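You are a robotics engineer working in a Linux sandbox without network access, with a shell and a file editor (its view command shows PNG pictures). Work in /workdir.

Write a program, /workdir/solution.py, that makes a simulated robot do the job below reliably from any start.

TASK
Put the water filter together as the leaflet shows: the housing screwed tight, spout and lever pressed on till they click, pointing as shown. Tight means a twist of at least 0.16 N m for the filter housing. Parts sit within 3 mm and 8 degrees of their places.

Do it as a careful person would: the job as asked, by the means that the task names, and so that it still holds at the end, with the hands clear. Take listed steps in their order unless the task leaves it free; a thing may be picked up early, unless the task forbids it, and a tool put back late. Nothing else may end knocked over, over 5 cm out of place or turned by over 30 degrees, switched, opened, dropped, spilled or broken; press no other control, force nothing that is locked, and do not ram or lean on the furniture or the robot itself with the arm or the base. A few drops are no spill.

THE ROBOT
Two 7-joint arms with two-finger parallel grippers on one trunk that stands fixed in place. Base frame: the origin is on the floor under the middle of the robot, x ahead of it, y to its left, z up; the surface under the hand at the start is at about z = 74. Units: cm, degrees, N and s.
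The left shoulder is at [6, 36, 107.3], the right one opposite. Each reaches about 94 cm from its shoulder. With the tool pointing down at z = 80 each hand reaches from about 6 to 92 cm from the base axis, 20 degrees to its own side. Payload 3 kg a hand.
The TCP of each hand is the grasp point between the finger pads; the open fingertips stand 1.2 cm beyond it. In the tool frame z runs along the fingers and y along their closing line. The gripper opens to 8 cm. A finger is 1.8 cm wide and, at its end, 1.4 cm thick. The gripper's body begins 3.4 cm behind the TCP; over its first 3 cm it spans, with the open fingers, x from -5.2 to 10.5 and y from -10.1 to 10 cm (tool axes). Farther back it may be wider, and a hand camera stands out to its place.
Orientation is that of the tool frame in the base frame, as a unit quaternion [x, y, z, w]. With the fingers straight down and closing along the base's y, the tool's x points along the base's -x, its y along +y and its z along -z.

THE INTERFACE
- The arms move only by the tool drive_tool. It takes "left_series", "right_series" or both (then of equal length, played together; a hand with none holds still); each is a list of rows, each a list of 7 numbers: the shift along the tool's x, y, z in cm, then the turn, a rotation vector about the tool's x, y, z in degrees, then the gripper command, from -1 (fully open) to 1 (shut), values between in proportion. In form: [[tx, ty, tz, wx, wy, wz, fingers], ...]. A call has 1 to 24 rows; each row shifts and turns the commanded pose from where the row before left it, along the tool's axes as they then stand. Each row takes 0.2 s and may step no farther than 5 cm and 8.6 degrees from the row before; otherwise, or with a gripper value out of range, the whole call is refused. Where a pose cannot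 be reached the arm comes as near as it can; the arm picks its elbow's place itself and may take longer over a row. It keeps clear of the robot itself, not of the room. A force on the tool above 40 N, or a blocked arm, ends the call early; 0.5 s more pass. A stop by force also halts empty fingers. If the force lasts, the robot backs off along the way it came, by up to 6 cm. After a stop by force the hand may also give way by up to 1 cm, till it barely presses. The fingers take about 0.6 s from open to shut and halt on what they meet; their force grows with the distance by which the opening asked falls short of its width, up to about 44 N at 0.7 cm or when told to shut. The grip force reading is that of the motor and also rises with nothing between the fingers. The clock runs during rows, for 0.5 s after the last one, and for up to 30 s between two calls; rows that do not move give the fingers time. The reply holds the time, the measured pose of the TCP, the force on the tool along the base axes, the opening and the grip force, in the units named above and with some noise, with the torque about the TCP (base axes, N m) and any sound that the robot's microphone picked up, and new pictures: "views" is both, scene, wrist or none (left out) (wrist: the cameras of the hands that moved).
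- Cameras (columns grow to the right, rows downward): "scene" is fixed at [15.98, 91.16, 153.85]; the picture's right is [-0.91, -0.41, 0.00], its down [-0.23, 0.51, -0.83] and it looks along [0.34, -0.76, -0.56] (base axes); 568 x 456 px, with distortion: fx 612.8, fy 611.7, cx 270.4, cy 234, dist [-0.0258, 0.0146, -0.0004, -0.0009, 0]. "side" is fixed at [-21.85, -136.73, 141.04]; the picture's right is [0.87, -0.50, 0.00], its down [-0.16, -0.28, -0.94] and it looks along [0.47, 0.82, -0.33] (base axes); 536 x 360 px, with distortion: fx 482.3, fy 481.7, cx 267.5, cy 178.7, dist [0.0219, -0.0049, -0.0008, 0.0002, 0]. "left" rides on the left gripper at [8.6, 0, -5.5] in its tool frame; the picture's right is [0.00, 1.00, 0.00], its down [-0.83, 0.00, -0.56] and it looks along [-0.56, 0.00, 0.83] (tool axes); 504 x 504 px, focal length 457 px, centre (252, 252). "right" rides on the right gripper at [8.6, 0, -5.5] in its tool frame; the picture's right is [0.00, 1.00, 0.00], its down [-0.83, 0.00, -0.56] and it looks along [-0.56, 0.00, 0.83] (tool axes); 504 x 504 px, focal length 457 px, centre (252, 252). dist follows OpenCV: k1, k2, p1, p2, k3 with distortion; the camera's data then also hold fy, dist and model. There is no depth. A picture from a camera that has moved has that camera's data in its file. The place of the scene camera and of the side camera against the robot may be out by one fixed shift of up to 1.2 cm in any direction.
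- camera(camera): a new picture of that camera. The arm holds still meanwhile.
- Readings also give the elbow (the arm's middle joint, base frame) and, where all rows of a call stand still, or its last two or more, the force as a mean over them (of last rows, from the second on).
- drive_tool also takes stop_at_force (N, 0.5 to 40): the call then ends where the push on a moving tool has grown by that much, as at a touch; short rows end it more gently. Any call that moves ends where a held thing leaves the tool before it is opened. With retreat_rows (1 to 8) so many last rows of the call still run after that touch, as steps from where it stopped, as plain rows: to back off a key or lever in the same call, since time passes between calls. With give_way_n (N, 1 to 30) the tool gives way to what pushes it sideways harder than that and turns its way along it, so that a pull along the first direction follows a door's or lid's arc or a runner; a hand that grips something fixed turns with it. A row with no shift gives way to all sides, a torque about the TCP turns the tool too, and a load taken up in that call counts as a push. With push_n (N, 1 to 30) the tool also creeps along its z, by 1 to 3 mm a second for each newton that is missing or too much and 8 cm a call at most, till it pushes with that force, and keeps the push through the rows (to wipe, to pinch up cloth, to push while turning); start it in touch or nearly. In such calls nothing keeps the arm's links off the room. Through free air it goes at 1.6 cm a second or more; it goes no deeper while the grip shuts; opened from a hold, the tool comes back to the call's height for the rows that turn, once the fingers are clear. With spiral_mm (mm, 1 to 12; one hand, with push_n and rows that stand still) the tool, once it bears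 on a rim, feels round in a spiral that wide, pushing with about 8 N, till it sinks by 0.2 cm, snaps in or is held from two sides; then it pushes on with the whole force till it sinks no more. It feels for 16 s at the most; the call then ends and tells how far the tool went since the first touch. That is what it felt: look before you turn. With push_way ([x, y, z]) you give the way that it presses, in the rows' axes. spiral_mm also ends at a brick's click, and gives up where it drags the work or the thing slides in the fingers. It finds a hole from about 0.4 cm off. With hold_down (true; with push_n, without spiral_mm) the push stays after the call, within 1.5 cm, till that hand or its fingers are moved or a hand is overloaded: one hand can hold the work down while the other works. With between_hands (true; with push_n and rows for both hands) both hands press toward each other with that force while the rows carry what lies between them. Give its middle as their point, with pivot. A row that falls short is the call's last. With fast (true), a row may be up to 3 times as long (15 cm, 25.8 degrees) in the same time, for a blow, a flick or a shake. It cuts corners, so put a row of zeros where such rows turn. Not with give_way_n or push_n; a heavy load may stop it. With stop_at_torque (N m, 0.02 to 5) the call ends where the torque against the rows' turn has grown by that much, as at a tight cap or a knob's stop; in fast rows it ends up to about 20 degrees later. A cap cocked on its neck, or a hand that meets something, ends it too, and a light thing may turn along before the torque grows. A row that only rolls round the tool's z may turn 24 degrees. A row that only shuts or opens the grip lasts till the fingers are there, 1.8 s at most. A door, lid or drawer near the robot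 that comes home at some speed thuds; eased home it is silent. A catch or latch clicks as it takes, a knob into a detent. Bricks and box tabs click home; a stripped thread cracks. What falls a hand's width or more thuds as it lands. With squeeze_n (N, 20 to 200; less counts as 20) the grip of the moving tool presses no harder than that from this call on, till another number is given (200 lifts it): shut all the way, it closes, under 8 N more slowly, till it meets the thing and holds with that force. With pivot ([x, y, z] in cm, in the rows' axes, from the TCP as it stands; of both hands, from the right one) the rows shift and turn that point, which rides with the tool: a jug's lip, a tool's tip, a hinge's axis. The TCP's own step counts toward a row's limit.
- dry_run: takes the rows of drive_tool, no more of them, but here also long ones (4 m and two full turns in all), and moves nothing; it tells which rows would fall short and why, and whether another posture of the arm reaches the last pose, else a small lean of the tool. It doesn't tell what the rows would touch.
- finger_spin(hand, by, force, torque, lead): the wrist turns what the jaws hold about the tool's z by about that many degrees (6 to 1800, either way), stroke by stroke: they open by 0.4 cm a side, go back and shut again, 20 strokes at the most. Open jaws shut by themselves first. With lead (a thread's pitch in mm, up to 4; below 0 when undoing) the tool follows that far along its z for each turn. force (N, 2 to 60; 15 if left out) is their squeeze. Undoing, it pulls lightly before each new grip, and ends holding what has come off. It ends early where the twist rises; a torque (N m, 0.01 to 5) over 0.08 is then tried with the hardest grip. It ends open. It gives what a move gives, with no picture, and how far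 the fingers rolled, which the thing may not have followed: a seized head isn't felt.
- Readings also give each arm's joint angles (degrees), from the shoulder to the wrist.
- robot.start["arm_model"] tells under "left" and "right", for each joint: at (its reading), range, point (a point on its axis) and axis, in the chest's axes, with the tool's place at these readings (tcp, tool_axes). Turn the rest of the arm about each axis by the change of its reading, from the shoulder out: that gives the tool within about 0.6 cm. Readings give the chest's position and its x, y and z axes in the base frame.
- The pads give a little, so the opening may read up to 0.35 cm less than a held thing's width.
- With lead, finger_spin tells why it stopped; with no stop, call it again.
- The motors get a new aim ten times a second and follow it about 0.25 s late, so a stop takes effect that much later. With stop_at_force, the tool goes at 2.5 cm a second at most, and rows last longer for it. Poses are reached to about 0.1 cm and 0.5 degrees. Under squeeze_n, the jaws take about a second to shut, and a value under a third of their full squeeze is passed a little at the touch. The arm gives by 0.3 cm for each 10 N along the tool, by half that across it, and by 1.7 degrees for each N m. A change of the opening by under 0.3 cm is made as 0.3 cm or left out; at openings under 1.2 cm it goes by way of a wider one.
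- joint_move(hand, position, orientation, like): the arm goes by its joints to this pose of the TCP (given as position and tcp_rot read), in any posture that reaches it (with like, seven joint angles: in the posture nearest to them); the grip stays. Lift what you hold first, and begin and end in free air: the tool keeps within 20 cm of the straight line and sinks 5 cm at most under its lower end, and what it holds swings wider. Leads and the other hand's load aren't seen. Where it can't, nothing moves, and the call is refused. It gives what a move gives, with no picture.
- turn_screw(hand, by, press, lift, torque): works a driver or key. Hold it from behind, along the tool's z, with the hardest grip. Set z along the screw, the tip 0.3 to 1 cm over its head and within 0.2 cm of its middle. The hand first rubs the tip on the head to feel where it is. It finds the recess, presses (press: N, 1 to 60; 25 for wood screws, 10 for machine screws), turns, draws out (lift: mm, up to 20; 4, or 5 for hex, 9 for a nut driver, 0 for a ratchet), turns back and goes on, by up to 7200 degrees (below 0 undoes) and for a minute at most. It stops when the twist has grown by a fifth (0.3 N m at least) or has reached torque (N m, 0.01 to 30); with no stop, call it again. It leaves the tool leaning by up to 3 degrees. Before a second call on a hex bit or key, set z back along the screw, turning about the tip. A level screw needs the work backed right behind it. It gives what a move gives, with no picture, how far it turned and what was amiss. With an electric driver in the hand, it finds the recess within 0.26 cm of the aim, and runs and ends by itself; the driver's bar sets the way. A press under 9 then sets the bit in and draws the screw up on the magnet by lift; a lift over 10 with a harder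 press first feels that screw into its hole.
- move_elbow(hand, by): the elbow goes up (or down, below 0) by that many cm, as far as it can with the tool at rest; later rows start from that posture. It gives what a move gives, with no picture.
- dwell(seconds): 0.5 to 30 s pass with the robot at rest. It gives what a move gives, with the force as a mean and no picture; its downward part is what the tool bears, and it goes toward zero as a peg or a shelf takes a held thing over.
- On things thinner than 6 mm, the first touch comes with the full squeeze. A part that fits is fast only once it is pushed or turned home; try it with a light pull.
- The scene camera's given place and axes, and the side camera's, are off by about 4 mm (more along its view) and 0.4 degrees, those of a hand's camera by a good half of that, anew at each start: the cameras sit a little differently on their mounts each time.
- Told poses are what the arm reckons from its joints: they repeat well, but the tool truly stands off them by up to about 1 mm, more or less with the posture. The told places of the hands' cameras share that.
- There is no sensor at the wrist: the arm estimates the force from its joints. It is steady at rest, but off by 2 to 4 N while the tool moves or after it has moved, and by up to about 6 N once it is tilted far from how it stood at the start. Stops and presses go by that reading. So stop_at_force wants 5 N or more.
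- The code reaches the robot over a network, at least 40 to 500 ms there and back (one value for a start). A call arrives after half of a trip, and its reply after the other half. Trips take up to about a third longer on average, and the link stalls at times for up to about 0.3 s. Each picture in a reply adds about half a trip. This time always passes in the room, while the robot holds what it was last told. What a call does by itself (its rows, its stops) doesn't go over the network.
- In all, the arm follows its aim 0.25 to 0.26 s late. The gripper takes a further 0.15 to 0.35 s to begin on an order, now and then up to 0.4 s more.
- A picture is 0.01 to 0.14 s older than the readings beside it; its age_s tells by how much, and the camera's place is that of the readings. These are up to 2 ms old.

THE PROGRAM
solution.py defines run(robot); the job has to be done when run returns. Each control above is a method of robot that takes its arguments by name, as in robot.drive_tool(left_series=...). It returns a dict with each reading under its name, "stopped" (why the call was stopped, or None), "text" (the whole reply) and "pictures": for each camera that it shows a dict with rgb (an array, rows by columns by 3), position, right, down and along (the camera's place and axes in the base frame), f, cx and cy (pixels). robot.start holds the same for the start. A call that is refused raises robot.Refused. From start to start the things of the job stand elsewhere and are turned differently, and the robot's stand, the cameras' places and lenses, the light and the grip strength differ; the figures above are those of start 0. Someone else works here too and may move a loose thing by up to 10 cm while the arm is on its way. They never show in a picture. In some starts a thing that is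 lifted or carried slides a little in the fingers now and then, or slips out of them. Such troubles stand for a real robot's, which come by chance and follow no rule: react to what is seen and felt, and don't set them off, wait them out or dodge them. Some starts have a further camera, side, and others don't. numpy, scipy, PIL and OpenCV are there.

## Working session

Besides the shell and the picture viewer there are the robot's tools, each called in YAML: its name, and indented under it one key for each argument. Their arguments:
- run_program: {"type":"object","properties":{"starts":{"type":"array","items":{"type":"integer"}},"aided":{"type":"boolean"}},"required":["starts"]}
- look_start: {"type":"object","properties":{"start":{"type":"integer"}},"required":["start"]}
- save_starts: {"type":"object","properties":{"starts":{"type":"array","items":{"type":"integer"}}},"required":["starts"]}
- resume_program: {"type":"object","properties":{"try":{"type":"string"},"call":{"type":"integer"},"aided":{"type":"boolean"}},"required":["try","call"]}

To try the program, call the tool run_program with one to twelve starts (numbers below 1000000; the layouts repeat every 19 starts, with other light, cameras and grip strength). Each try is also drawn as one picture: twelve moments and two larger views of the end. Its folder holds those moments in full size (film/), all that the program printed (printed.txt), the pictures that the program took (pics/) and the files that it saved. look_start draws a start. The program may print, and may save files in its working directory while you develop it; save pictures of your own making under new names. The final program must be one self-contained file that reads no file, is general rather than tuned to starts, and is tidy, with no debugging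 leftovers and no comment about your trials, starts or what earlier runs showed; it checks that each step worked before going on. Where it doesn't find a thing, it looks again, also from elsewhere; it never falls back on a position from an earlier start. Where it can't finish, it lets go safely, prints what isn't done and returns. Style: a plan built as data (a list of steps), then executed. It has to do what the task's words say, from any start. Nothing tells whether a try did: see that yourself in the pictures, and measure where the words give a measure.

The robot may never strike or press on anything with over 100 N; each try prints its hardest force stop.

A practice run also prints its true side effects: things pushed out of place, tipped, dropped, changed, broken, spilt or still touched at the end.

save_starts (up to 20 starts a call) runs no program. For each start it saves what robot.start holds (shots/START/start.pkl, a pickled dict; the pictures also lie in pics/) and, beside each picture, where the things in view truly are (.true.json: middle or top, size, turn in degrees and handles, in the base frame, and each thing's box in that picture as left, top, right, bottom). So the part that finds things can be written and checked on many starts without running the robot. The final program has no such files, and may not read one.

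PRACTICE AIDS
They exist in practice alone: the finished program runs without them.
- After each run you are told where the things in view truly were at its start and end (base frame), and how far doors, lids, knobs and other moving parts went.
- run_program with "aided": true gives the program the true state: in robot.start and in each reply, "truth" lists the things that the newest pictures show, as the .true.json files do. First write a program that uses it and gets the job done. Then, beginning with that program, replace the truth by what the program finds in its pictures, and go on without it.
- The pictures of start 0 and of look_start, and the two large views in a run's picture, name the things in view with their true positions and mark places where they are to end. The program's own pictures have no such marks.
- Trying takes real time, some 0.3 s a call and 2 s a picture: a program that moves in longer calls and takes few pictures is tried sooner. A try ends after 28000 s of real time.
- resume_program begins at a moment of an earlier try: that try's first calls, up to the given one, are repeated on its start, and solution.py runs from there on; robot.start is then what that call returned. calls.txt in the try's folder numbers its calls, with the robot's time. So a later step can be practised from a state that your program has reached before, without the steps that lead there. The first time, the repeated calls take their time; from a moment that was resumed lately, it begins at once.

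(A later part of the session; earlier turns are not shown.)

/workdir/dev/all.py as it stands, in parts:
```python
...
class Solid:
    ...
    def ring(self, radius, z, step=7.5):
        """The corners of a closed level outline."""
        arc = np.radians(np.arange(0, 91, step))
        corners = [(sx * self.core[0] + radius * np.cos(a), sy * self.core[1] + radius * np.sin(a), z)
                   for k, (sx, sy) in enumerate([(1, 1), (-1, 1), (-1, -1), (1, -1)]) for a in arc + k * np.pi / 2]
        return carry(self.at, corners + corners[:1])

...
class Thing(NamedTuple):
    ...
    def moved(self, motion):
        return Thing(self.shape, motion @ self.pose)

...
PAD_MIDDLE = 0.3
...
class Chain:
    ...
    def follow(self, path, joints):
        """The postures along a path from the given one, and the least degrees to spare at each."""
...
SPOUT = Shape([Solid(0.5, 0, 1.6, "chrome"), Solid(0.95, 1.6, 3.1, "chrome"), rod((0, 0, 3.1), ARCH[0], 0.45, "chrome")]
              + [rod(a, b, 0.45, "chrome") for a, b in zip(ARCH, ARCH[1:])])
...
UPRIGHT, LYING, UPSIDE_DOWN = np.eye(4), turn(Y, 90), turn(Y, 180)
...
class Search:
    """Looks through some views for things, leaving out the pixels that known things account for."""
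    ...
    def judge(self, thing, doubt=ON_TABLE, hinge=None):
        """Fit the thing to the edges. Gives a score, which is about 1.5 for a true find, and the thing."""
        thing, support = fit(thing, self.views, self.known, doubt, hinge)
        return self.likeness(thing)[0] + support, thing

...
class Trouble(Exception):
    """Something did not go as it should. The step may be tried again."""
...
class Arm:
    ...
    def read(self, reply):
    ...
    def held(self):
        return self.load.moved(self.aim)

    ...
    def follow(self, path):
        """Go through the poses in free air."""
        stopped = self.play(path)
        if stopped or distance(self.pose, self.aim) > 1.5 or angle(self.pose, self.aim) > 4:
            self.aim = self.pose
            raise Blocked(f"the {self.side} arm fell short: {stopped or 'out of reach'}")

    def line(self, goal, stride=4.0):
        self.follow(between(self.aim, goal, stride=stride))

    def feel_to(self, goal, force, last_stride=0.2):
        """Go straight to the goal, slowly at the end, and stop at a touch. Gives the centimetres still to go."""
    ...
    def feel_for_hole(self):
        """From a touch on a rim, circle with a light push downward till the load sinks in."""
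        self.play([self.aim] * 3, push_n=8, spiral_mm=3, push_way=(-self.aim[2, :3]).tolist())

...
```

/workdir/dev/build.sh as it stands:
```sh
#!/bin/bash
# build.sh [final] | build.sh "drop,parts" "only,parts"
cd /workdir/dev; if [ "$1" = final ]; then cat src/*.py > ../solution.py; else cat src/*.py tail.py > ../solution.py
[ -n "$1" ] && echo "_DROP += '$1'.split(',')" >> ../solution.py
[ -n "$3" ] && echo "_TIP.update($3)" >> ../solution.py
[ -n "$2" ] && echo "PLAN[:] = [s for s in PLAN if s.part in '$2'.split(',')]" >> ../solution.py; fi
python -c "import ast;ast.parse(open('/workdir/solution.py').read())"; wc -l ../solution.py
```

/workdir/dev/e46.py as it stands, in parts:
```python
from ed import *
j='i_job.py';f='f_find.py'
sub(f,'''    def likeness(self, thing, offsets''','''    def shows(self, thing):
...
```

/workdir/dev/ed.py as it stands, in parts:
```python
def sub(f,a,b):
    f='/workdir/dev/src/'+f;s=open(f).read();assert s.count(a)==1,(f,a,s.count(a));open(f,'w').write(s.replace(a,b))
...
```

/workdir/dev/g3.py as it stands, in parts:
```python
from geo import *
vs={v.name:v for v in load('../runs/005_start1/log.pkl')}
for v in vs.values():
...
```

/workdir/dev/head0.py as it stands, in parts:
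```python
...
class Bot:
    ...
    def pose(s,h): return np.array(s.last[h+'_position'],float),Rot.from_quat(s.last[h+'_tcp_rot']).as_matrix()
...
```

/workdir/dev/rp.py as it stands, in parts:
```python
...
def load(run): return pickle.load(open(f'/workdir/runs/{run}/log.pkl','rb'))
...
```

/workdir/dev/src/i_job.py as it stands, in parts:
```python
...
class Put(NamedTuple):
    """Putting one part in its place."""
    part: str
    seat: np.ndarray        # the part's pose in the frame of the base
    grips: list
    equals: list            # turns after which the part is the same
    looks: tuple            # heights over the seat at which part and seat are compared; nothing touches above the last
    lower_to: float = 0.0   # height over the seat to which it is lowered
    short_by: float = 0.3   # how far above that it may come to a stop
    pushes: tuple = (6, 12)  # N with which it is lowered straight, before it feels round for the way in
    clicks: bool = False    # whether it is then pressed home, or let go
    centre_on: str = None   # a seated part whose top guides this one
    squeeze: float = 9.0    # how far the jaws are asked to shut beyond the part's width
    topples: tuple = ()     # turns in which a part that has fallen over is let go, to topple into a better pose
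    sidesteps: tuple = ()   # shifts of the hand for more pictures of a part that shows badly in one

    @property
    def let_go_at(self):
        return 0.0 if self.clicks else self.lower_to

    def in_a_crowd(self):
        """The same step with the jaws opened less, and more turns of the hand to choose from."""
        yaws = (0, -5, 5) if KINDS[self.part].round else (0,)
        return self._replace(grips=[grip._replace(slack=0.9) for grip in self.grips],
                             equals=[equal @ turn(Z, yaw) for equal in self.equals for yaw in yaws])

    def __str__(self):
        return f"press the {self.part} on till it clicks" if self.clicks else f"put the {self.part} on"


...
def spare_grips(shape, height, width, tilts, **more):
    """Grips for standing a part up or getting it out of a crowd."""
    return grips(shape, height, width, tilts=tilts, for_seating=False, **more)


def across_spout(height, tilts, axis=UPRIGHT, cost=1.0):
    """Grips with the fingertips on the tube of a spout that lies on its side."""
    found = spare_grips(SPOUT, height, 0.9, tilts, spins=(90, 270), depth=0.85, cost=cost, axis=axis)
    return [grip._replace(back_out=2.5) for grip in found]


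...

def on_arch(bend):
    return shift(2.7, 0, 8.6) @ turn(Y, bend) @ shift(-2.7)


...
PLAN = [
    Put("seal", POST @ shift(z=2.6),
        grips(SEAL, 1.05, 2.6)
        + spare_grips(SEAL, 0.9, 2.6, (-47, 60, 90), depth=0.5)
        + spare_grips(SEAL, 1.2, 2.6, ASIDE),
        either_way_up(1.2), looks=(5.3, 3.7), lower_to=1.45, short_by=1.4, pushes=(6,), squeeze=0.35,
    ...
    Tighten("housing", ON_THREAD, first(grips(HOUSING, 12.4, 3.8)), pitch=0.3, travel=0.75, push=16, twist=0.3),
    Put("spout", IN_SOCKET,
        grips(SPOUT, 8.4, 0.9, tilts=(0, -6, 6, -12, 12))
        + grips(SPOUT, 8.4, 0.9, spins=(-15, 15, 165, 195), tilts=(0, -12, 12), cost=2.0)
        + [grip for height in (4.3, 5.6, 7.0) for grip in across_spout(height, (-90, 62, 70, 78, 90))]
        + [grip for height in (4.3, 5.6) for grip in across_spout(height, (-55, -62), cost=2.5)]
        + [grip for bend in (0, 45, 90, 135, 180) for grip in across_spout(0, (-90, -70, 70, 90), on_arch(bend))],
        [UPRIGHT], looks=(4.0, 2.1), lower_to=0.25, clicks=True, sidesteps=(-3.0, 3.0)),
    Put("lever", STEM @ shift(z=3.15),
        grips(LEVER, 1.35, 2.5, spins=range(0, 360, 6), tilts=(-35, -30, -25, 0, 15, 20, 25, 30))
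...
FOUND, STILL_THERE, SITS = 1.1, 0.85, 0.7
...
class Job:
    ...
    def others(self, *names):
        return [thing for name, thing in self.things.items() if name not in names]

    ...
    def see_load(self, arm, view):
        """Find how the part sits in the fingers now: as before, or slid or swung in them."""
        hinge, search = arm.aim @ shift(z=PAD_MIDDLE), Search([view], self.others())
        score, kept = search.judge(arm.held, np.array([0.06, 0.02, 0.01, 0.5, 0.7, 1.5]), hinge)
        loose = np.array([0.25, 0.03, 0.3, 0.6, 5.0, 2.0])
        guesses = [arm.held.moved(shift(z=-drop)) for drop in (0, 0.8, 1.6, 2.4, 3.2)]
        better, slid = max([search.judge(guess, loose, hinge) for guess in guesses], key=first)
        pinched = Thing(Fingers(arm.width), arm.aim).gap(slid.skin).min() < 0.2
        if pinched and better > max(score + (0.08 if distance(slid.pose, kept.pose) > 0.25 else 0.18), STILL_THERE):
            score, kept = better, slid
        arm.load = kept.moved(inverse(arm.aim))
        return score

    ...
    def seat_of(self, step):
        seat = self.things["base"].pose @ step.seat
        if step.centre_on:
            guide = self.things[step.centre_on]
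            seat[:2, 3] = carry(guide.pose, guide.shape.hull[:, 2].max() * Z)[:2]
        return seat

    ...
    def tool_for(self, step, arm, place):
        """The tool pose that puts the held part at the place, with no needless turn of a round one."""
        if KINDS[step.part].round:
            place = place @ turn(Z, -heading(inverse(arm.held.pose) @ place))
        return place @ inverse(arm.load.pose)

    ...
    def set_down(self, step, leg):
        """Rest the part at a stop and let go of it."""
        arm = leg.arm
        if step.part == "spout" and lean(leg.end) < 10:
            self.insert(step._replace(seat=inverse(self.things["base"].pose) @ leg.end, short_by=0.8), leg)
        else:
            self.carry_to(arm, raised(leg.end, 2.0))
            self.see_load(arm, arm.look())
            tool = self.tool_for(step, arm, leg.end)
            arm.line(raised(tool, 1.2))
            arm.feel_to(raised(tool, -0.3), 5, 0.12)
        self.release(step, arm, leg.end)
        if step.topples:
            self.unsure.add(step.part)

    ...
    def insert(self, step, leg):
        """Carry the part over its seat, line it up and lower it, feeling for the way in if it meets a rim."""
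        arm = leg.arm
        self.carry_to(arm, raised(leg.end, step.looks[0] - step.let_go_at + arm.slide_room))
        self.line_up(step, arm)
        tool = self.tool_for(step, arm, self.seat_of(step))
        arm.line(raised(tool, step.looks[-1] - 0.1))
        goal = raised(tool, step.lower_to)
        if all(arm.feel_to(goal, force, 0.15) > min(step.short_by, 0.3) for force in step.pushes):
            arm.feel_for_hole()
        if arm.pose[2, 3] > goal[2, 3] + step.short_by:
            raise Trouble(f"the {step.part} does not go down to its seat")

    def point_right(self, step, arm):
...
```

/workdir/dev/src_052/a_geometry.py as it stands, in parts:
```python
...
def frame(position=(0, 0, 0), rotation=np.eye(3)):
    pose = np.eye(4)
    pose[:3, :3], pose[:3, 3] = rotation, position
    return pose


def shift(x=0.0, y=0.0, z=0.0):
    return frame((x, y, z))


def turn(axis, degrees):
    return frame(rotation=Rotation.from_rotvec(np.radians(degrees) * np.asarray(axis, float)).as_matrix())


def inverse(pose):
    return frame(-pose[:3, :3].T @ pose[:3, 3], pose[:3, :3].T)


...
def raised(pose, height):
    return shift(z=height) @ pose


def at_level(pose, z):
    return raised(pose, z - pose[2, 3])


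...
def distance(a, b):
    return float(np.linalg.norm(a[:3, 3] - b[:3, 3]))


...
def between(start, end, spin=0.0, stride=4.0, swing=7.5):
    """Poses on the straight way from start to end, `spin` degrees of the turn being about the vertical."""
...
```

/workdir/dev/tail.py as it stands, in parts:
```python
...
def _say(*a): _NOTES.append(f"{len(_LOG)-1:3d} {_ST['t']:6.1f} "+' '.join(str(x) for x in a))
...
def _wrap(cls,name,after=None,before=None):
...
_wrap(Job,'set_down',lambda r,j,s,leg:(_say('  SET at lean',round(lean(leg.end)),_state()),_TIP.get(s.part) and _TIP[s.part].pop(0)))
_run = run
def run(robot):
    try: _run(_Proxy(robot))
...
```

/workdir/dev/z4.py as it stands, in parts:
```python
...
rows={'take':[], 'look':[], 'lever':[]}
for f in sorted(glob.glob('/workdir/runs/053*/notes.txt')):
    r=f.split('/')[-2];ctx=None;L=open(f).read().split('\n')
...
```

```bash
cd /workdir/dev; for r in $(ls ../runs | grep -E '^0(3[4-9]|4|5)'); do [ -f ../runs/$r/notes.txt ] && grep -H "spiral" ../runs/$r/notes.txt | sed "s#../runs/##; s#/notes.txt##" | sed -E 's/\*.*spiral_mm.: 3.*\} \|//; s/\| heard [A-Za-z]*//; s/F \[.*j7 [-0-9.]*//; s/base \[[^]]*\] [-0-9.]*//' ; done | cut -c1-170 | awk '{print}' > o1.txt; grep -c . o1.txt; grep spout o1.txt; echo; grep -v spout o1.txt | tail -30
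```

```text
78
034_start84:101  229.8     None  z 83.81   spout [ 5.  19.4  8.6] y-44 t6
034_start84:111  260.1     None  z 83.58   spout [ 5.3 19.9  8.6] y-36 t4
034_start84:213  472.2     None  z 84.15   spout [ 1.  22.7  8.6] y170 t1
034_start84:225  502.0     None  z 83.91   spout [ 0.7 22.1  8.4] y179 t3
035_start90:227  465.3     None  z 85.83   spout [ 3.1  3.4 10.3] y159 t3
035_start90:241  498.1     None  z 85.5   spout [ 3.4  2.8 10.6] y173 t3
035_start90:253  530.8     None  z 85.29   spout [ 4.4  3.9 10.4] y125 t3
051_start142:209  427.7     None  z 84.86   spout [ 8.1  1.6 10.4] y-16 t1
052_start153:219  393.1     stopped in row 3 (right hand): it sank and bears again, or is held fro  z 84.54   spout [7.2 3.2 9.3] y31 t2
054_start157:199  356.5     None  z 87.1   spout [ 7.4  2.3 10.4] y5 t2
054_start157:211  386.3     None  z 86.94   spout [ 7.4  2.1 10.3] y9 t4
054_start161:222  390.2     None  z 84.21   spout [ 7.9  1.6 10.5] y-15 t4
054_start161:234  413.1     stopped in row 3 (left hand): it sank and bears again, or is held from  z 82.78   spout [8.1 2.4 9. ] y-13 t4

050_start129: 33   81.1     stopped in row 3 (left hand): it sank and bears again, or is held from  z 79.01   seal [-3.3 -0.   4.5] y0 t4
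050_start129:222  446.1     stopped in row 3 (left hand): it sank and bears again, or is held from  z 78.79   lever [ 4.5 -3.6  4.1] y-1 t0
050_start131: 35   82.7     stopped in row 3 (right hand): it sank and bears again, or is held fro  z 78.95   seal [-3.3 -0.   4.4] y-111 t0
050_start133: 54  115.2     stopped in row 3 (left hand): it sank and bears again, or is held from  z 79.83   seal [-3.4 -0.   5.3] y150 t7
050_start88: 33   82.5     stopped in row 3 (right hand): it sank and bears again, or is held fro  z 79.05   seal [-3.4 -0.   4.4] y72 t4
051_start135: 33   89.8     None  z 79.0   seal [-3.3 -0.1  4.4] y-168 t0
051_start136: 33   93.3     None  z 79.0   seal [-3.3  0.   4.5] y78 t0
051_start136:225  507.6     stopped in row 3 (left hand): it sank and bears again, or is held from  z 78.84   lever [ 4.4 -3.6  4.1] y0 t0
051_start137: 31   75.4     stopped in row 3 (right hand): it sank and bears again, or is held fro  z 79.02   seal [-3.3 -0.   4.7] y-2 t5
051_start143: 33   66.3     stopped in row 3 (left hand): it sank and bears again, or is held from  z 79.04   seal [-3.3 -0.   4.5] y16 t2
051_start144: 33   67.2     stopped in row 3 (right hand): it sank and bears again, or is held fro  z 79.03   seal [-3.3  0.   4.6] y-93 t4
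051_start144:262  510.1     stopped in row 3 (left hand): it sank and bears again, or is held from  z 78.85   lever [ 4.6 -3.6  4.1] y0 t1
052_start143: 33   68.6     stopped in row 3 (left hand): it sank and bears again, or is held from  z 79.04   seal [-3.3 -0.   4.5] y15 t3
052_start146: 33   65.5     stopped in row 3 (right hand): it sank and bears again, or is held fro  z 79.01   seal [-3.3  0.   4.8] y-1 t5
052_start146:234  444.1     stopped in row 3 (left hand): it sank and bears again, or is held from  z 78.83   lever [ 4.5 -3.6  4.1] y0 t1
052_start147: 32   66.8     stopped in row 3 (right hand): it sank and bears again, or is held fro  z 79.11   seal [-3.3 -0.   4.5] y29 t4
052_start149: 32   62.8     stopped in row 3 (right hand): it sank and bears again, or is held fro  z 79.15   seal [-3.3  0.1  4.7] y-46 t3
052_start150: 32   62.8     stopped in row 3 (right hand): it sank and bears again, or is held fro  z 79.1   seal [-3.3 -0.   4.5] y-110 t2
052_start150:220  398.5     stopped in row 3 (left hand): it sank and bears again, or is held from  z 78.88   lever [ 4.5 -3.7  4.1] y0 t0
052_start151: 34   66.2     stopped in row 3 (left hand): it sank and bears again, or is held from  z 78.96   seal [-3.3 -0.   4.9] y-119 t1
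052_start152: 54  104.8     stopped in row 3 (left hand): it sank and bears again, or is held from  z 79.08   seal [-3.3  0.1  4.5] y151 t1
052_start153:270  473.1     stopped in row 3 (right hand): it sank and bears again, or is held fro  z 78.87   lever [ 4.5 -3.7  4.2] y0 t1
054_start147: 50   96.3     stopped in row 3 (left hand): it sank and bears again, or is held from  z 79.0   seal [-3.3 -0.   4.3] y45 t3
054_start154: 34   63.9     stopped in row 3 (left hand): it sank and bears again, or is held from  z 79.02   seal [-3.3  0.1  4.5] y-167 t1
054_start155: 34   73.0     stopped in row 3 (left hand): it sank and bears again, or is held from  z 79.0   seal [-3.3  0.   4.5] y73 t4
054_start155:251  493.2     stopped in row 3 (left hand): it sank and bears again, or is held from  z 78.71   lever [ 4.4 -3.6  4.1] y-1 t1
054_start156: 31   60.1     stopped in row 3 (right hand): it sank and bears again, or is held fro  z 79.15   seal [-3.3 -0.   4.5] y-8 t4
054_start160: 34   68.9     stopped in row 3 (left hand): it sank and bears again, or is held from  z 79.56   seal [-3.3  0.   5.4] y75 t8
054_start162: 33   87.1     stopped in row 3 (left hand): it sank and bears again, or is held from  z 79.02   seal [-3.2  0.1  4.4] y16 t1
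054_start162: 97  219.5     stopped in row 3 (right hand): it sank and bears again, or is held fro  z 86.93   stopper [-3.2 -0.  11.5] y179 t0
```

```bash
cd /workdir/dev; cp -r src src_054; cat ed.py; cat > /tmp/e.py <<'EOF'
import sys; sys.path.insert(0,'/workdir/dev')
from ed import sub
sub('i_job.py','''        """Find how the part sits in the fingers now: as before, or slid or swung in them."""
        hinge, search = arm.aim @ shift(z=PAD_MIDDLE), Search([view], self.others())
        score, kept = search.judge(arm.held, np.array([0.06, 0.02, 0.01, 0.5, 0.7, 1.5]), hinge)
        loose = np.array([0.25, 0.03, 0.3, 0.6, 5.0, 2.0])
        guesses = [arm.held.moved(shift(z=-drop)) for drop in (0, 0.8, 1.6, 2.4, 3.2)]
''','''        """Find how the part sits in the fingers now: as before, or slid or swung. A tube only slides lengthwise."""
        hinge, search = arm.aim @ shift(z=PAD_MIDDLE), Search([view], self.others())
        score, kept = search.judge(arm.held, np.array([0.06, 0.02, 0.01, 0.5, 0.7, 1.5]), hinge)
        up, loose, margin = Z, np.array([0.25, 0.03, 0.3, 0.6, 5.0, 2.0]), 0.08
        if arm.load.shape is SPOUT:
            hinge = frame(hinge[:3, 3], arm.held.pose[:3, :3])
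            up, loose, margin = hinge[:3, 2], np.array([0.08, 0.05, 0.3, 0.8, 1.0, 2.0]), 0.14
        guesses = [arm.held.moved(frame(-drop * up)) for drop in (0, 0.8, 1.6, 2.4, 3.2)]
''')
sub('i_job.py','''max(score + (0.08 if distance(slid.pose, kept.pose) > 0.25 else 0.18), STILL_THERE):''','''max(score + (margin if distance(slid.pose, kept.pose) > 0.25 else 0.18), STILL_THERE):''')
sub('i_job.py','''        tool = self.tool_for(step, arm, self.seat_of(step))
        arm.line(raised(tool, step.looks[-1] - 0.1))
        goal = raised(tool, step.lower_to)
        if all(arm.feel_to(goal, force, 0.15) > min(step.short_by, 0.3) for force in step.pushes):
            arm.feel_for_hole()
        if arm.pose[2, 3] > goal[2, 3] + step.short_by:
            raise Trouble(f"the {step.part} does not go down to its seat")
''','''        tool = raised(self.tool_for(step, arm, self.seat_of(step)), step.lower_to)
        clear = tool[2, 3] - step.lower_to + step.looks[-1] - 0.1
        for goal in [tool] + [hop @ tool for hop in step.hops]:
            arm.follow([at_level(arm.aim, clear), at_level(goal, clear)])
            if all(arm.feel_to(goal, force, 0.15) > 0.3 for force in step.pushes) and not step.hops:
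                arm.feel_for_hole()
            if arm.pose[2, 3] <= goal[2, 3] + step.short_by:
                return
        raise Trouble(f"the {step.part} does not go down to its seat")
''')
sub('i_job.py','''IN_SOCKET''' if False else '''self.insert(step._replace(seat=inverse(self.things["base"].pose) @ leg.end, short_by=0.8), leg)''','''self.insert(step._replace(seat=inverse(self.things["base"].pose) @ leg.end), leg)''')
sub('i_job.py','''    sidesteps: tuple = ()   # shifts of the hand for more pictures of a part that shows badly in one
''','''    sidesteps: tuple = ()   # shifts of the hand for more pictures of a part that shows badly in one
    hops: tuple = ()        # shifts at which a part that would not slide on a rim is lowered anew
''')
sub('i_job.py','''def on_arch(bend):
    return shift(2.7, 0, 8.6) @ turn(Y, bend) @ shift(-2.7)
''','''def ring(radius, count):
    return tuple(frame(radius * turn(Z, 360 * k / count)[:3, 0]) for k in range(count))
''')
sub('i_job.py','''        + [grip for height in (4.3, 5.6, 7.0) for grip in across_spout(height, (-90, 62, 70, 78, 90))]
        + [grip for height in (4.3, 5.6) for grip in across_spout(height, (-55, -62), cost=2.5)]
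        + [grip for bend in (0, 45, 90, 135, 180) for grip in across_spout(0, (-90, -70, 70, 90), on_arch(bend))],
        [UPRIGHT], looks=(4.0, 2.1), lower_to=0.25, clicks=True, sidesteps=(-3.0, 3.0)),
''','''        + across_spout((4.3, 5.6, 7.0), (-90, 62, 70, 78, 90), cost=1.0)
        + across_spout((4.3, 5.6), (-120, -103, -76, -62, -55, 103, 120), cost=2.5),
        [UPRIGHT], looks=(4.0, 2.1), lower_to=0.25, short_by=0.6, clicks=True, sidesteps=(-3.0, 3.0),
        hops=ring(0.22, 6) + ring(0.42, 11)),
''')
sub('i_job.py','''def across_spout(height, tilts, axis=UPRIGHT, cost=1.0):
    """Grips with the fingertips on the tube of a spout that lies on its side."""
    found = spare_grips(SPOUT, height, 0.9, tilts, spins=(90, 270), depth=0.85, cost=cost, axis=axis)
    return [grip._replace(back_out=2.5) for grip in found]
''','''def across_spout(heights, tilts, cost):
    """Grips with the fingertips on the tube of a spout that lies on its side."""
    return [grip._replace(back_out=2.5) for height in heights
            for grip in spare_grips(SPOUT, height, 0.9, tilts, spins=(90, 270), depth=0.85, cost=cost)]
''')
EOF
python /tmp/e.py; grep -n "short_by" src/i_job.py; sed -n 1,100p src/a_geometry.py | grep -n "def " 
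```

```text
def sub(f,a,b):
    f='/workdir/dev/src/'+f;s=open(f).read();assert s.count(a)==1,(f,a,s.count(a));open(f,'w').write(s.replace(a,b))
def cut(f,a,b,new):
    f='/workdir/dev/src/'+f;s=open(f).read();i=s.index(a);j=s.index(b,i) if b else len(s);open(f,'w').write(s[:i]+new+s[j:])
13:    short_by: float = 0.3   # how far above that it may come to a stop
91:        either_way_up(1.2), looks=(5.3, 3.7), lower_to=1.45, short_by=1.4, pushes=(6,), squeeze=0.35,
121:        [UPRIGHT], looks=(4.0, 2.1), lower_to=0.25, short_by=0.6, clicks=True, sidesteps=(-3.0, 3.0),
128:        [UPRIGHT], looks=(3.8, 1.6), lower_to=0.3, short_by=0.25, clicks=True,
464:            if arm.pose[2, 3] <= goal[2, 3] + step.short_by:
19:def first(items):
23:def unit(v):
28:def frame(position=(0, 0, 0), rotation=np.eye(3)):
34:def shift(x=0.0, y=0.0, z=0.0):
38:def turn(axis, degrees):
42:def inverse(pose):
46:def carry(pose, points):
51:def raised(pose, height):
55:def at_level(pose, z):
59:def rotation_between(start, end):
64:def distance(a, b):
68:def angle(a, b):
72:def wrap(degrees):
76:def heading(pose):
80:def lean(pose):
85:def between(start, end, spin=0.0, stride=4.0, swing=7.5):
94:def spin_between(start, end):
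```

```bash
cd /workdir/dev; sed -n 1,18p src/a_geometry.py; sed -n 85,100p src/a_geometry.py; cat > /tmp/e.py <<'EOF'
import sys; sys.path.insert(0,'/workdir/dev')
from ed import sub
sub('i_job.py','''        tool = raised(self.tool_for(step, arm, self.seat_of(step)), step.lower_to)
        clear = tool[2, 3] - step.lower_to + step.looks[-1] - 0.1
        for goal in [tool] + [hop @ tool for hop in step.hops]:
            arm.follow([at_level(arm.aim, clear), at_level(goal, clear)])
            if all(arm.feel_to(goal, force, 0.15) > 0.3 for force in step.pushes) and not step.hops:
                arm.feel_for_hole()
''','''        tool = self.tool_for(step, arm, self.seat_of(step))
        for hop in (UPRIGHT,) + step.hops:
            above, goal = [raised(hop @ tool, height) for height in (step.looks[-1] - 0.1, step.lower_to)]
            clear = at_level(arm.aim, max(arm.aim[2, 3], above[2, 3]))
            arm.follow(between(arm.aim, clear) + between(clear, above))
            stuck = all(arm.feel_to(goal, force, 0.15) > min(step.short_by, 0.3) for force in step.pushes)
            if stuck and not step.hops:
                arm.feel_for_hole()
''')
EOF
python /tmp/e.py; sed -n 452,472p src/i_job.py; cat >> tail.py <<'EOF'
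EOF
./build.sh "spout" "spout"; python - <<'EOF'
exec(open('/workdir/dev/lib.py').read())
print(len(PLAN[6].grips))
EOF
```

```text
"""Put the water filter together as its leaflet shows.

PLAN lists the steps, and Job carries them out. Things are found by laying their shapes on the pictures of the hand
cameras: over the whole table first, then from close by before each grip and each insertion, and again afterwards.
Poses are 4 x 4 matrices in the robot's base frame. Units: cm, degrees, N and N m.
"""
import contextlib
import functools
import itertools
from typing import NamedTuple

import cv2
import numpy as np
from scipy.spatial.transform import Rotation

X, Y, Z = np.eye(3)


def between(start, end, spin=0.0, stride=4.0, swing=7.5):
    """Poses on the straight way from start to end, `spin` degrees of the turn being about the vertical."""
    rest = rotation_between(start, turn(Z, -spin) @ end)
    count = int(max(np.ceil(distance(start, end) / stride), np.ceil((abs(spin) + np.linalg.norm(rest)) / swing), 1))
    return [frame(start[:3, 3] + (end[:3, 3] - start[:3, 3]) * part,
                  (turn(Z, spin * part) @ start @ turn(rest, part))[:3, :3])
            for part in np.arange(1, count + 1) / count]


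def spin_between(start, end):
    """The part of the turn from start to end that is about the vertical, in degrees."""
    q = Rotation.from_matrix(end[:3, :3] @ start[:3, :3].T).as_quat()
    return float(wrap(2 * np.degrees(np.arctan2(q[2], q[3]))))


DOWN = turn(Y, 180)

    def insert(self, step, leg):
        """Carry the part over its seat, line it up and lower it, feeling for the way in if it meets a rim."""
        arm = leg.arm
        self.carry_to(arm, raised(leg.end, step.looks[0] - step.let_go_at + arm.slide_room))
        self.line_up(step, arm)
        tool = self.tool_for(step, arm, self.seat_of(step))
        for hop in (UPRIGHT,) + step.hops:
            above, goal = [raised(hop @ tool, height) for height in (step.looks[-1] - 0.1, step.lower_to)]
            clear = at_level(arm.aim, max(arm.aim[2, 3], above[2, 3]))
            arm.follow(between(arm.aim, clear) + between(clear, above))
            stuck = all(arm.feel_to(goal, force, 0.15) > min(step.short_by, 0.3) for force in step.pushes)
            if stuck and not step.hops:
                arm.feel_for_hole()
            if arm.pose[2, 3] <= goal[2, 3] + step.short_by:
                return
        raise Trouble(f"the {step.part} does not go down to its seat")

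    def point_right(self, step, arm):
        """Let go of the part, which stands loose on its seat, to see which way it points; then turn it as need be."""
        self.release(step, arm, raised(self.seat_of(step), step.lower_to))
2070 ../solution.py
65
```

```bash
cd /workdir/dev; python - <<'EOF'
s=open('tail.py').read()
s=s.replace("_run = run\n","""_BIAS=[]
def _bias(r,j,step,arm):
    if _BIAS and step.part=='spout':
        d=turn(Z,np.random.default_rng(len(_LOG)).uniform(0,360))[:3,0]*_BIAS[0];_say('BIAS',d);arm.load=arm.held.moved(frame(d)).moved(inverse(arm.aim))
_wrap(Job,'line_up',_bias)
_run = run
""")
open('tail.py','w').write(s)
EOF
./build.sh "spout" "spout"; echo "_BIAS.append(0.3)" >> ../solution.py
```

```text
2075 ../solution.py
```

run_program:
  starts: [1001,1002,1003,1004,1005,1006]
  aided: true

```text
start 1001: the program ran to its end; ended at 684 s after 360 calls; force stops 0; side effects: none; picture: runs/055_start1001/film.png
truly, at the start (base frame, cm): water filter base middle [55.9, 1.2, 76.9], turned 86.0 degrees; rubber seal middle [38.4, 20.8, 74.6], turned 90.0 degrees; carbon cartridge middle [47.4, 28.8, 77.6], turned -58.0 degrees; pleated sleeve middle [61.3, 22.1, 78.2], turned -64.0 degrees; cartridge stopper middle [50.0, 14.8, 75.3], turned -65.0 degrees; filter housing middle [64.1, -19.8, 77.6], turned -93.0 degrees; filter spout middle [35.2, -9.1, 81.1], turned -112.0 degrees; filter lever middle [45.3, 14.9, 74.9], turned 43.0 degrees; sesame brittle packet middle [48.5, 46.8, 75.3], turned -2.0 degrees; upper tier middle [57.5, -35.0, 75.6], turned -180.0 degrees; teal mailer right inner wall middle [43.5, 56.9, 74.1], turned to 0.0 degrees (shut 90.0, open 0.0); spout stand middle [36.9, -4.8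, 75.3], turned -112.0 degrees; divider middle [41.5, -37.9, 77.0], turned -180.0 degrees; teal mailer right wall top middle [43.5, 59.8, 74.1], turned to 0.0 degrees (shut 90.0, open 0.0); leaflet middle [82.4, 2.7, 87.3], turned -91.0 degrees; teal mailer right back ear middle [51.4, 63.4, 74.1], turned to 0.0 degrees (shut 90.0, open 0.0)
truly, at the end (base frame, cm): water filter base middle [55.9, 1.2, 76.9], turned 86.0 degrees; rubber seal middle [38.4, 20.8, 74.6], turned 90.0 degrees; carbon cartridge middle [47.4, 28.8, 77.6], turned -58.0 degrees; pleated sleeve middle [61.3, 22.1, 78.2], turned -64.0 degrees; cartridge stopper middle [50.0, 14.8, 75.3], turned -65.0 degrees; filter housing middle [64.1, -19.8, 77.6], turned -93.0 degrees; filter spout middle [22.5, 5.2, 5.4], turned -20.0 degrees; filter lever middle [45.3, 14.9, 74.9], turned 43.0 degrees; divider middle [41.5, -42.1, 77.0], turned -180.0 degrees; divider middle [41.5, -37.9, 77.0], turned -180.0 degrees; omelette cup middle [42.5, -64.5, 76.1], turned -99.0 degrees; teal mailer right inner wall middle [43.5, 56.9, 74.1], turned to 0.0 degrees (shut 90.0, open 0.0); sesame brittle packet middle [48.5, 46.8, 75.3], turned -2.0 degrees; divider rack middle [41.5, -40.0, 75.1], turned -90.0 degrees; rice tier middle [54.5, -60.0, 76.1], turned -90.0 degrees; bean cup middle [42.0, -74.0, 76.1], turned -84.0 degrees
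truly, parts that move: teal mailer right inner wall turns from 90 (shut) to 0 (open) degrees: 0 at the start, 0 to 0 on the way, 0 at the end; teal mailer right wall top turns from 90 (shut) to 0 (open) degrees: 0 at the start, 0 to 0 on the way, 0 at the end; teal mailer right back ear turns from 90 (shut) to 0 (open) degrees: 0 at the start, 0 to 0 on the way, 0 at the end; teal mailer right front ear turns from 90 (shut) to 0 (open) degrees: -0 at the start, -0 to -0 on the way, -0 at the end; teal mailer right outer wall turns from 90 (shut) to 0 (open) degrees: -0 at the start, -0 to -0 on the way, -0 at the end; teal mailer front wall turns from 90 (shut) to 0 (open) degrees: 0 at the start, 0 to 0 on the way, 0 at the end
Setback while trying to press the spout on till it clicks: a part slipped out of the right hand
Setback while trying to press the spout on till it clicks: the spout is not to be seen
Setback while trying to press the spout on till it clicks: the spout is not to be seen
Setback while trying to press the spout on till it clicks: the spout is not to be seen
Setback while trying to press the spout on till it clicks: the spout is not to be seen
Setback while trying to press the spout on till it clicks: the spout is not to be seen
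Setback while trying to press the spout on till it clicks: the spout is not to be seen
Setback while trying to press the spout on till it clicks: the spout is not to be seen
Setback while trying to press the spout on till it clicks: the spout is not to be seen
Setback while trying to press the spout on till it clicks: the spout is not to be seen
Not done: press the spout on till it clicks: the spout is not to be seen

start 1002: the program ran to its end; ended at 606 s after 360 calls; force stops 0; side effects: none; picture: runs/055_start1002/film.png
truly, at the start (base frame, cm): water filter base middle [52.4, -8.3, 76.9], turned -97.0 degrees; rubber seal middle [36.7, -4.8, 74.6], turned -56.0 degrees; carbon cartridge middle [28.9, 13.9, 77.6], turned 35.0 degrees; pleated sleeve middle [41.7, 6.9, 78.2], turned -107.0 degrees; cartridge stopper middle [33.6, 3.6, 75.3], turned -24.0 degrees; filter housing middle [48.0, -30.1, 77.6], turned -88.0 degrees; filter spout middle [32.2, -32.6, 81.1], turned -105.0 degrees; filter lever middle [59.3, 4.9, 74.9], turned -46.0 degrees; upper tier middle [52.5, -50.0, 75.6], turned -180.0 degrees; divider middle [36.5, -52.9, 77.0], turned -180.0 degrees; divider middle [36.5, -57.1, 77.0], turned -180.0 degrees; inner lid middle [52.5, -59.5, 74.9], turned -180.0 degrees; spout stand middle [33.5, -28.1, 75.3], turned -105.0 degrees; divider rack middle [36.5, -55.0, 75.1], turned -90.0 degrees; leaflet middle [75.5, -5.3, 87.3], turned -83.0 degrees; sesame brittle packet middle [43.5, 31.8, 75.3], turned -2.0 degrees
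truly, at the end (base frame, cm): water filter base middle [52.4, -8.3, 76.9], turned -97.0 degrees; rubber seal middle [36.7, -4.8, 74.6], turned -56.0 degrees; carbon cartridge middle [28.9, 13.9, 77.6], turned 35.0 degrees; pleated sleeve middle [41.7, 6.9, 78.2], turned -107.0 degrees; cartridge stopper middle [33.6, 3.6, 75.3], turned -24.0 degrees; filter housing middle [60.5, -29.4, 77.6], turned -177.0 degrees; filter spout middle [59.6, -19.1, 74.8], turned 104.0 degrees; filter lever middle [59.3, 4.9, 74.9], turned -46.0 degrees; divider middle [36.5, -52.9, 77.0], turned -180.0 degrees; divider middle [36.5, -57.1, 77.0], turned -180.0 degrees; divider rack middle [36.5, -55.0, 75.1], turned -90.0 degrees; teal mailer right outer wall middle [38.5, 47.7, 74.1], turned to -0.0 degrees (shut 90.0, open 0.0); teal mailer middle [38.5, 59.0, 74.1], turned -90.0 degrees; teal mailer right front ear middle [30.6, 48.4, 74.1], turned to -0.0 degrees (shut 90.0, open 0.0); teal mailer right back ear middle [46.4, 48.4, 74.1], turned to 0.0 degrees (shut 90.0, open 0.0); teal mailer right inner wall middle [38.5, 41.8, 74.1], turned to 0.0 degrees (shut 90.0, open 0.0)
truly, parts that move: teal mailer right outer wall turns from 90 (shut) to 0 (open) degrees: -0 at the start, -0 to -0 on the way, -0 at the end; teal mailer right front ear turns from 90 (shut) to 0 (open) degrees: -0 at the start, -0 to -0 on the way, -0 at the end; teal mailer right back ear turns from 90 (shut) to 0 (open) degrees: 0 at the start, 0 to 0 on the way, 0 at the end; teal mailer right inner wall turns from 90 (shut) to 0 (open) degrees: 0 at the start, 0 to 0 on the way, 0 at the end; teal mailer front wall turns from 90 (shut) to 0 (open) degrees: 0 at the start, 0 to 0 on the way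, 0 at the end; teal mailer back wall turns from 90 (shut) to 0 (open) degrees: -0 at the start, -0 to -0 on the way, -0 at the end; teal mailer right lid wing turns from 90 (shut) to 0 (open) degrees: 0 at the start, 0 to 0 on the way, 0 at the end; teal mailer right wall top turns from 90 (shut) to 0 (open) degrees: 0 at the start, 0 to 0 on the way, 0 at the end
Setback while trying to press the spout on till it clicks: a part slipped out of the left hand
Setback while trying to press the spout on till it clicks: the spout does not stand on its seat
Setback while trying to press the spout on till it clicks: no hand can bring the spout to its seat
Setback while trying to press the spout on till it clicks: no hand can bring the spout to its seat
Setback while trying to press the spout on till it clicks: the spout is not to be seen
Setback while trying to press the spout on till it clicks: no hand can bring the spout to its seat
Setback while trying to press the spout on till it clicks: no hand can bring the spout to its seat
Setback while trying to press the spout on till it clicks: the spout is not to be seen
Setback while trying to press the spout on till it clicks: no hand can bring the spout to its seat
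Setback while trying to press the spout on till it clicks: no hand can bring the spout to its seat
Not done: press the spout on till it clicks: no hand can bring the spout to its seat

start 1003: the program ran to its end; ended at 172 s after 105 calls; force stops 0; side effects: none; picture: runs/055_start1003/film.png
truly, at the start (base frame, cm): water filter base middle [63.6, -2.1, 76.9], turned 180.0 degrees; rubber seal middle [37.5, -8.7, 74.6], turned -179.0 degrees; carbon cartridge middle [55.1, 15.2, 77.6], turned -57.0 degrees; pleated sleeve middle [70.5, 21.2, 78.2], turned 84.0 degrees; cartridge stopper middle [48.3, -25.4, 75.3], turned 36.0 degrees; filter housing middle [41.2, 8.8, 77.6], turned 135.0 degrees; filter spout middle [48.9, -12.0, 81.1], turned -98.0 degrees; filter lever middle [56.5, 27.9, 74.9], turned 101.0 degrees; divider middle [46.5, -37.9, 77.0], turned -180.0 degrees; divider middle [46.5, -42.1, 77.0], turned -180.0 degrees; divider rack middle [46.5, -40.0, 75.1], turned -90.0 degrees; sesame brittle packet middle [53.5, 46.8, 75.3], turned -2.0 degrees; upper tier middle [62.5, -35.0, 75.6], turned -180.0 degrees; spout stand middle [49.5, -7.4, 75.3], turned -98.0 degrees; leaflet middle [89.0, 5.3, 87.3], turned -98.0 degrees; inner lid middle [62.5, -44.5, 74.9], turned -180.0 degrees
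truly, at the end (base frame, cm): water filter base middle [63.6, -2.1, 76.9], turned 180.0 degrees; rubber seal middle [37.5, -8.7, 74.6], turned -179.0 degrees; carbon cartridge middle [55.1, 15.2, 77.6], turned -57.0 degrees; pleated sleeve middle [70.5, 21.2, 78.2], turned 84.0 degrees; cartridge stopper middle [48.3, -25.4, 75.3], turned 36.0 degrees; filter housing middle [41.2, 8.8, 77.6], turned 135.0 degrees; filter spout middle [55.9, -2.9, 83.0], turned 178.0 degrees; filter lever middle [56.5, 27.9, 74.9], turned 101.0 degrees; divider middle [46.5, -42.1, 77.0], turned -180.0 degrees; divider middle [46.5, -37.9, 77.0], turned -180.0 degrees; omelette cup middle [47.5, -64.5, 76.1], turned -99.0 degrees; teal mailer right inner wall middle [48.5, 56.8, 74.1], turned to 0.0 degrees (shut 90.0, open 0.0); teal mailer right front ear middle [40.6, 63.4, 74.1], turned to -0.0 degrees (shut 90.0, open 0.0); teal mailer right wall top middle [48.5, 59.8, 74.1], turned to 0.0 degrees (shut 90.0, open 0.0); divider rack middle [46.5, -40.0, 75.1], turned -90.0 degrees; sesame brittle packet middle [53.5, 46.8, 75.3], turned -2.0 degrees
truly, parts that move: teal mailer right inner wall turns from 90 (shut) to 0 (open) degrees: 0 at the start, 0 to 0 on the way, 0 at the end; teal mailer right front ear turns from 90 (shut) to 0 (open) degrees: -0 at the start, -0 to -0 on the way, -0 at the end; teal mailer right wall top turns from 90 (shut) to 0 (open) degrees: 0 at the start, 0 to 0 on the way, 0 at the end; teal mailer right outer wall turns from 90 (shut) to 0 (open) degrees: -0 at the start, -0 to -0 on the way, -0 at the end; teal mailer right back ear turns from 90 (shut) to 0 (open) degrees: 0 at the start, 0 to 0 on the way, 0 at the end; teal mailer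 front wall turns from 90 (shut) to 0 (open) degrees: 0 at the start, 0 to 0 on the way, 0 at the end
Setback while trying to press the spout on till it clicks: a part slipped out of the left hand

start 1004: the program ran to its end; ended at 705 s after 401 calls; force stops 1, the hardest at 40 N; side effects: none; picture: runs/055_start1004/film.png
truly, at the start (base frame, cm): water filter base middle [58.6, 7.8, 76.9], turned 99.0 degrees; rubber seal middle [39.3, 17.1, 74.6], turned 63.0 degrees; carbon cartridge middle [71.6, 21.0, 77.6], turned 105.0 degrees; pleated sleeve middle [60.0, 30.4, 78.2], turned 120.0 degrees; cartridge stopper middle [39.8, -5.8, 75.3], turned -121.0 degrees; filter housing middle [67.8, -10.6, 77.6], turned 168.0 degrees; filter spout middle [54.3, -17.6, 81.1], turned -82.0 degrees; filter lever middle [45.8, 18.4, 74.9], turned 94.0 degrees; spout stand middle [53.6, -13.0, 75.3], turned -82.0 degrees; divider middle [46.5, -37.9, 77.0], turned -180.0 degrees; sesame brittle packet middle [53.5, 46.8, 75.3], turned -2.0 degrees; divider middle [46.5, -42.1, 77.0], turned -180.0 degrees; divider rack middle [46.5, -40.0, 75.1], turned -90.0 degrees; leaflet middle [87.5, 10.1, 87.3], turned -92.0 degrees; upper tier middle [62.5, -35.0, 75.6], turned -180.0 degrees; inner lid middle [62.5, -44.5, 74.9], turned -180.0 degrees
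truly, at the end (base frame, cm): water filter base middle [58.6, 7.8, 76.9], turned 99.0 degrees; rubber seal middle [39.3, 17.1, 74.6], turned 63.0 degrees; carbon cartridge middle [71.6, 21.0, 77.6], turned 105.0 degrees; pleated sleeve middle [64.3, 34.7, 76.5], turned 91.0 degrees; cartridge stopper middle [39.8, -5.8, 75.3], turned -121.0 degrees; filter housing middle [67.8, -10.6, 77.6], turned 168.0 degrees; filter spout middle [56.6, 15.2, 83.0], turned 99.0 degrees; filter lever middle [45.8, 18.4, 74.9], turned 94.0 degrees; divider middle [46.5, -42.1, 77.0], turned -180.0 degrees; divider middle [46.5, -37.9, 77.0], turned -180.0 degrees; omelette cup middle [47.5, -64.5, 76.1], turned -99.0 degrees; teal mailer right inner wall middle [48.5, 56.9, 74.1], turned to 0.0 degrees (shut 90.0, open 0.0); divider rack middle [46.5, -40.0, 75.1], turned -90.0 degrees; sesame brittle packet middle [53.5, 46.8, 75.3], turned -2.0 degrees; rice tier middle [59.5, -60.0, 76.1], turned -90.0 degrees; bean cup middle [47.0, -74.0, 76.1], turned -84.0 degrees
truly, parts that move: teal mailer right inner wall turns from 90 (shut) to 0 (open) degrees: 0 at the start, 0 to 0 on the way, 0 at the end; teal mailer right wall top turns from 90 (shut) to 0 (open) degrees: 0 at the start, 0 to 0 on the way, 0 at the end; teal mailer right outer wall turns from 90 (shut) to 0 (open) degrees: -0 at the start, -0 to -0 on the way, -0 at the end
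Setback while trying to press the spout on till it clicks: a part slipped out of the right hand
Setback while trying to press the spout on till it clicks: the spout does not stand on its seat
Setback while trying to press the spout on till it clicks: the left arm fell short: stopped in row 4 (left hand): the force on the tool passed its limit at 40 N (the readings are from after the stop); the commanded pose is now the measured one
Setback while trying to press the spout on till it clicks: the spout does not go down to its seat
Setback while trying to press the spout on till it clicks: the spout is not where it was

start 1005: the program ran to its end; ended at 732 s after 334 calls; force stops 0; side effects: none; picture: runs/055_start1005/film.png
truly, at the start (base frame, cm): water filter base middle [58.7, -12.6, 76.9], turned -63.0 degrees; rubber seal middle [46.6, 11.0, 74.6], turned -167.0 degrees; carbon cartridge middle [41.5, -13.0, 77.6], turned 52.0 degrees; pleated sleeve middle [51.8, 4.4, 78.2], turned -52.0 degrees; cartridge stopper middle [42.4, -0.6, 75.3], turned 53.0 degrees; filter housing middle [54.7, -37.7, 77.6], turned -17.0 degrees; filter spout middle [40.8, -29.2, 81.1], turned -81.0 degrees; filter lever middle [40.4, 11.2, 74.9], turned 164.0 degrees; leaflet middle [80.1, -4.6, 87.3], turned -90.0 degrees; upper tier middle [57.5, -50.0, 75.6], turned -180.0 degrees; divider middle [41.5, -52.9, 77.0], turned -180.0 degrees; spout stand middle [40.0, -24.6, 75.3], turned -81.0 degrees; divider middle [41.5, -57.1, 77.0], turned -180.0 degrees; divider rack middle [41.5, -55.0, 75.1], turned -90.0 degrees; inner lid middle [57.5, -59.5, 74.9], turned -180.0 degrees; sesame brittle packet middle [48.5, 31.8, 75.3], turned -2.0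 degrees
truly, at the end (base frame, cm): water filter base middle [58.7, -12.6, 76.9], turned -63.0 degrees; rubber seal middle [46.6, 11.0, 74.6], turned -167.0 degrees; carbon cartridge middle [41.5, -13.0, 77.6], turned 52.0 degrees; pleated sleeve middle [51.8, 4.4, 78.2], turned -52.0 degrees; cartridge stopper middle [42.4, -0.6, 75.3], turned 53.0 degrees; filter housing middle [53.0, -43.0, 77.6], turned -109.0 degrees; filter spout middle [64.8, -15.1, 77.3], turned -28.0 degrees; filter lever middle [40.4, 11.2, 74.9], turned 164.0 degrees; divider middle [41.5, -52.9, 77.0], turned -180.0 degrees; divider middle [41.5, -57.1, 77.0], turned -180.0 degrees; divider rack middle [41.5, -55.0, 75.1], turned -90.0 degrees; teal mailer right front ear middle [35.6, 48.4, 74.1], turned to -0.0 degrees (shut 90.0, open 0.0); teal mailer right outer wall middle [43.5, 47.7, 74.1], turned to -0.0 degrees (shut 90.0, open 0.0); teal mailer front wall middle [35.5, 59.0, 74.1], turned to 0.0 degrees (shut 90.0, open 0.0); teal mailer middle [43.5, 59.0, 74.1], turned -90.0 degrees; teal mailer right wall top middle [43.5, 44.8, 74.1], turned to 0.0 degrees (shut 90.0, open 0.0)
truly, parts that move: teal mailer right front ear turns from 90 (shut) to 0 (open) degrees: -0 at the start, -0 to -0 on the way, -0 at the end; teal mailer right outer wall turns from 90 (shut) to 0 (open) degrees: -0 at the start, -0 to -0 on the way, -0 at the end; teal mailer front wall turns from 90 (shut) to 0 (open) degrees: 0 at the start, 0 to 0 on the way, 0 at the end; teal mailer right wall top turns from 90 (shut) to 0 (open) degrees: 0 at the start, 0 to 0 on the way, 0 at the end; teal mailer right inner wall turns from 90 (shut) to 0 (open) degrees: 0 at the start, 0 to 0 on the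 way, 0 at the end; teal mailer right back ear turns from 90 (shut) to 0 (open) degrees: 0 at the start, 0 to 0 on the way, 0 at the end; teal mailer back wall turns from 90 (shut) to 0 (open) degrees: -0 at the start, -0 to -0 on the way, -0 at the end
Setback while trying to press the spout on till it clicks: a part slipped out of the left hand
Setback while trying to press the spout on till it clicks: the hand met something on its way to the spout
Setback while trying to press the spout on till it clicks: the hand met something on its way to the spout
Setback while trying to press the spout on till it clicks: the hand met something on its way to the spout
Setback while trying to press the spout on till it clicks: the hand met something on its way to the spout
Setback while trying to press the spout on till it clicks: a part slipped out of the right hand
Setback while trying to press the spout on till it clicks: no hand can bring the spout to its seat
Setback while trying to press the spout on till it clicks: the spout is not to be seen
Setback while trying to press the spout on till it clicks: the spout is not to be seen
Setback while trying to press the spout on till it clicks: the spout is not to be seen
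Not done: press the spout on till it clicks: the spout is not to be seen

start 1006: the program ran to its end; ended at 608 s after 322 calls; force stops 0; side effects: none; picture: runs/055_start1006/film.png
truly, at the start (base frame, cm): water filter base middle [59.2, -7.8, 76.9], turned 12.0 degrees; rubber seal middle [55.5, 26.1, 74.6], turned -92.0 degrees; carbon cartridge middle [61.4, 18.1, 77.6], turned -106.0 degrees; pleated sleeve middle [49.9, 17.6, 78.2], turned 5.0 degrees; cartridge stopper middle [42.3, 18.0, 75.3], turned 87.0 degrees; filter housing middle [40.3, 8.6, 77.6], turned -7.0 degrees; filter spout middle [41.1, -25.5, 81.1], turned -73.0 degrees; filter lever middle [57.0, 6.6, 74.9], turned 175.0 degrees; sesame brittle packet middle [48.5, 41.8, 75.3], turned -2.0 degrees; upper tier middle [57.5, -40.0, 75.6], turned -180.0 degrees; spout stand middle [39.8, -21.1, 75.3], turned -73.0 degrees; divider middle [41.5, -42.9, 77.0], turned -180.0 degrees; divider middle [41.5, -47.1, 77.0], turned -180.0 degrees; inner lid middle [57.5, -49.5, 74.9], turned -180.0 degrees; divider rack middle [41.5, -45.0, 75.1], turned -90.0 degrees; teal mailer right inner wall middle [43.5, 51.9, 74.1], turned to 0.0 degrees (shut 90.0, open 0.0)
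truly, at the end (base frame, cm): water filter base middle [59.2, -7.8, 76.9], turned 12.0 degrees; rubber seal middle [55.5, 26.1, 74.6], turned -92.0 degrees; carbon cartridge middle [61.4, 18.1, 77.6], turned -106.0 degrees; pleated sleeve middle [49.9, 17.6, 78.2], turned 5.0 degrees; cartridge stopper middle [42.3, 18.0, 75.3], turned 87.0 degrees; filter housing middle [40.3, 8.6, 77.6], turned -7.0 degrees; filter spout middle [70.7, -9.4, 74.8], turned 170.0 degrees; filter lever middle [57.0, 6.6, 74.9], turned 175.0 degrees; divider middle [41.5, -47.1, 77.0], turned -180.0 degrees; divider middle [41.5, -42.9, 77.0], turned -180.0 degrees; divider rack middle [41.5, -45.0, 75.1], turned -90.0 degrees; teal mailer right inner wall middle [43.5, 51.9, 74.1], turned to 0.0 degrees (shut 90.0, open 0.0); teal mailer right wall top middle [43.5, 54.8, 74.1], turned to 0.0 degrees (shut 90.0, open 0.0); teal mailer right front ear middle [35.6, 58.4, 74.1], turned to -0.0 degrees (shut 90.0, open 0.0); teal mailer right outer wall middle [43.5, 57.8, 74.1], turned to -0.0 degrees (shut 90.0, open 0.0); sesame brittle packet middle [48.5, 41.8, 75.3], turned -2.0 degrees
truly, parts that move: teal mailer right inner wall turns from 90 (shut) to 0 (open) degrees: 0 at the start, 0 to 0 on the way, 0 at the end; teal mailer right wall top turns from 90 (shut) to 0 (open) degrees: 0 at the start, 0 to 0 on the way, 0 at the end; teal mailer right front ear turns from 90 (shut) to 0 (open) degrees: -0 at the start, -0 to -0 on the way, -0 at the end; teal mailer right outer wall turns from 90 (shut) to 0 (open) degrees: -0 at the start, -0 to -0 on the way, -0 at the end; teal mailer right back ear turns from 90 (shut) to 0 (open) degrees: 0 at the start, 0 to 0 on the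 way, 0 at the end; teal mailer front wall turns from 90 (shut) to 0 (open) degrees: 0 at the start, 0 to 0 on the way, 0 at the end
Setback while trying to press the spout on till it clicks: a part slipped out of the left hand
Setback while trying to press the spout on till it clicks: the spout does not stand on its seat
Setback while trying to press the spout on till it clicks: no hand can bring the spout to its seat
Setback while trying to press the spout on till it clicks: no hand can bring the spout to its seat
Setback while trying to press the spout on till it clicks: the spout is not to be seen
Setback while trying to press the spout on till it clicks: no hand can bring the spout to its seat
Setback while trying to press the spout on till it clicks: no hand can bring the spout to its seat
Setback while trying to press the spout on till it clicks: the spout is not to be seen
Setback while trying to press the spout on till it clicks: no hand can bring the spout to its seat
Setback while trying to press the spout on till it clicks: no hand can bring the spout to its seat
Not done: press the spout on till it clicks: no hand can bring the spout to its seat
```

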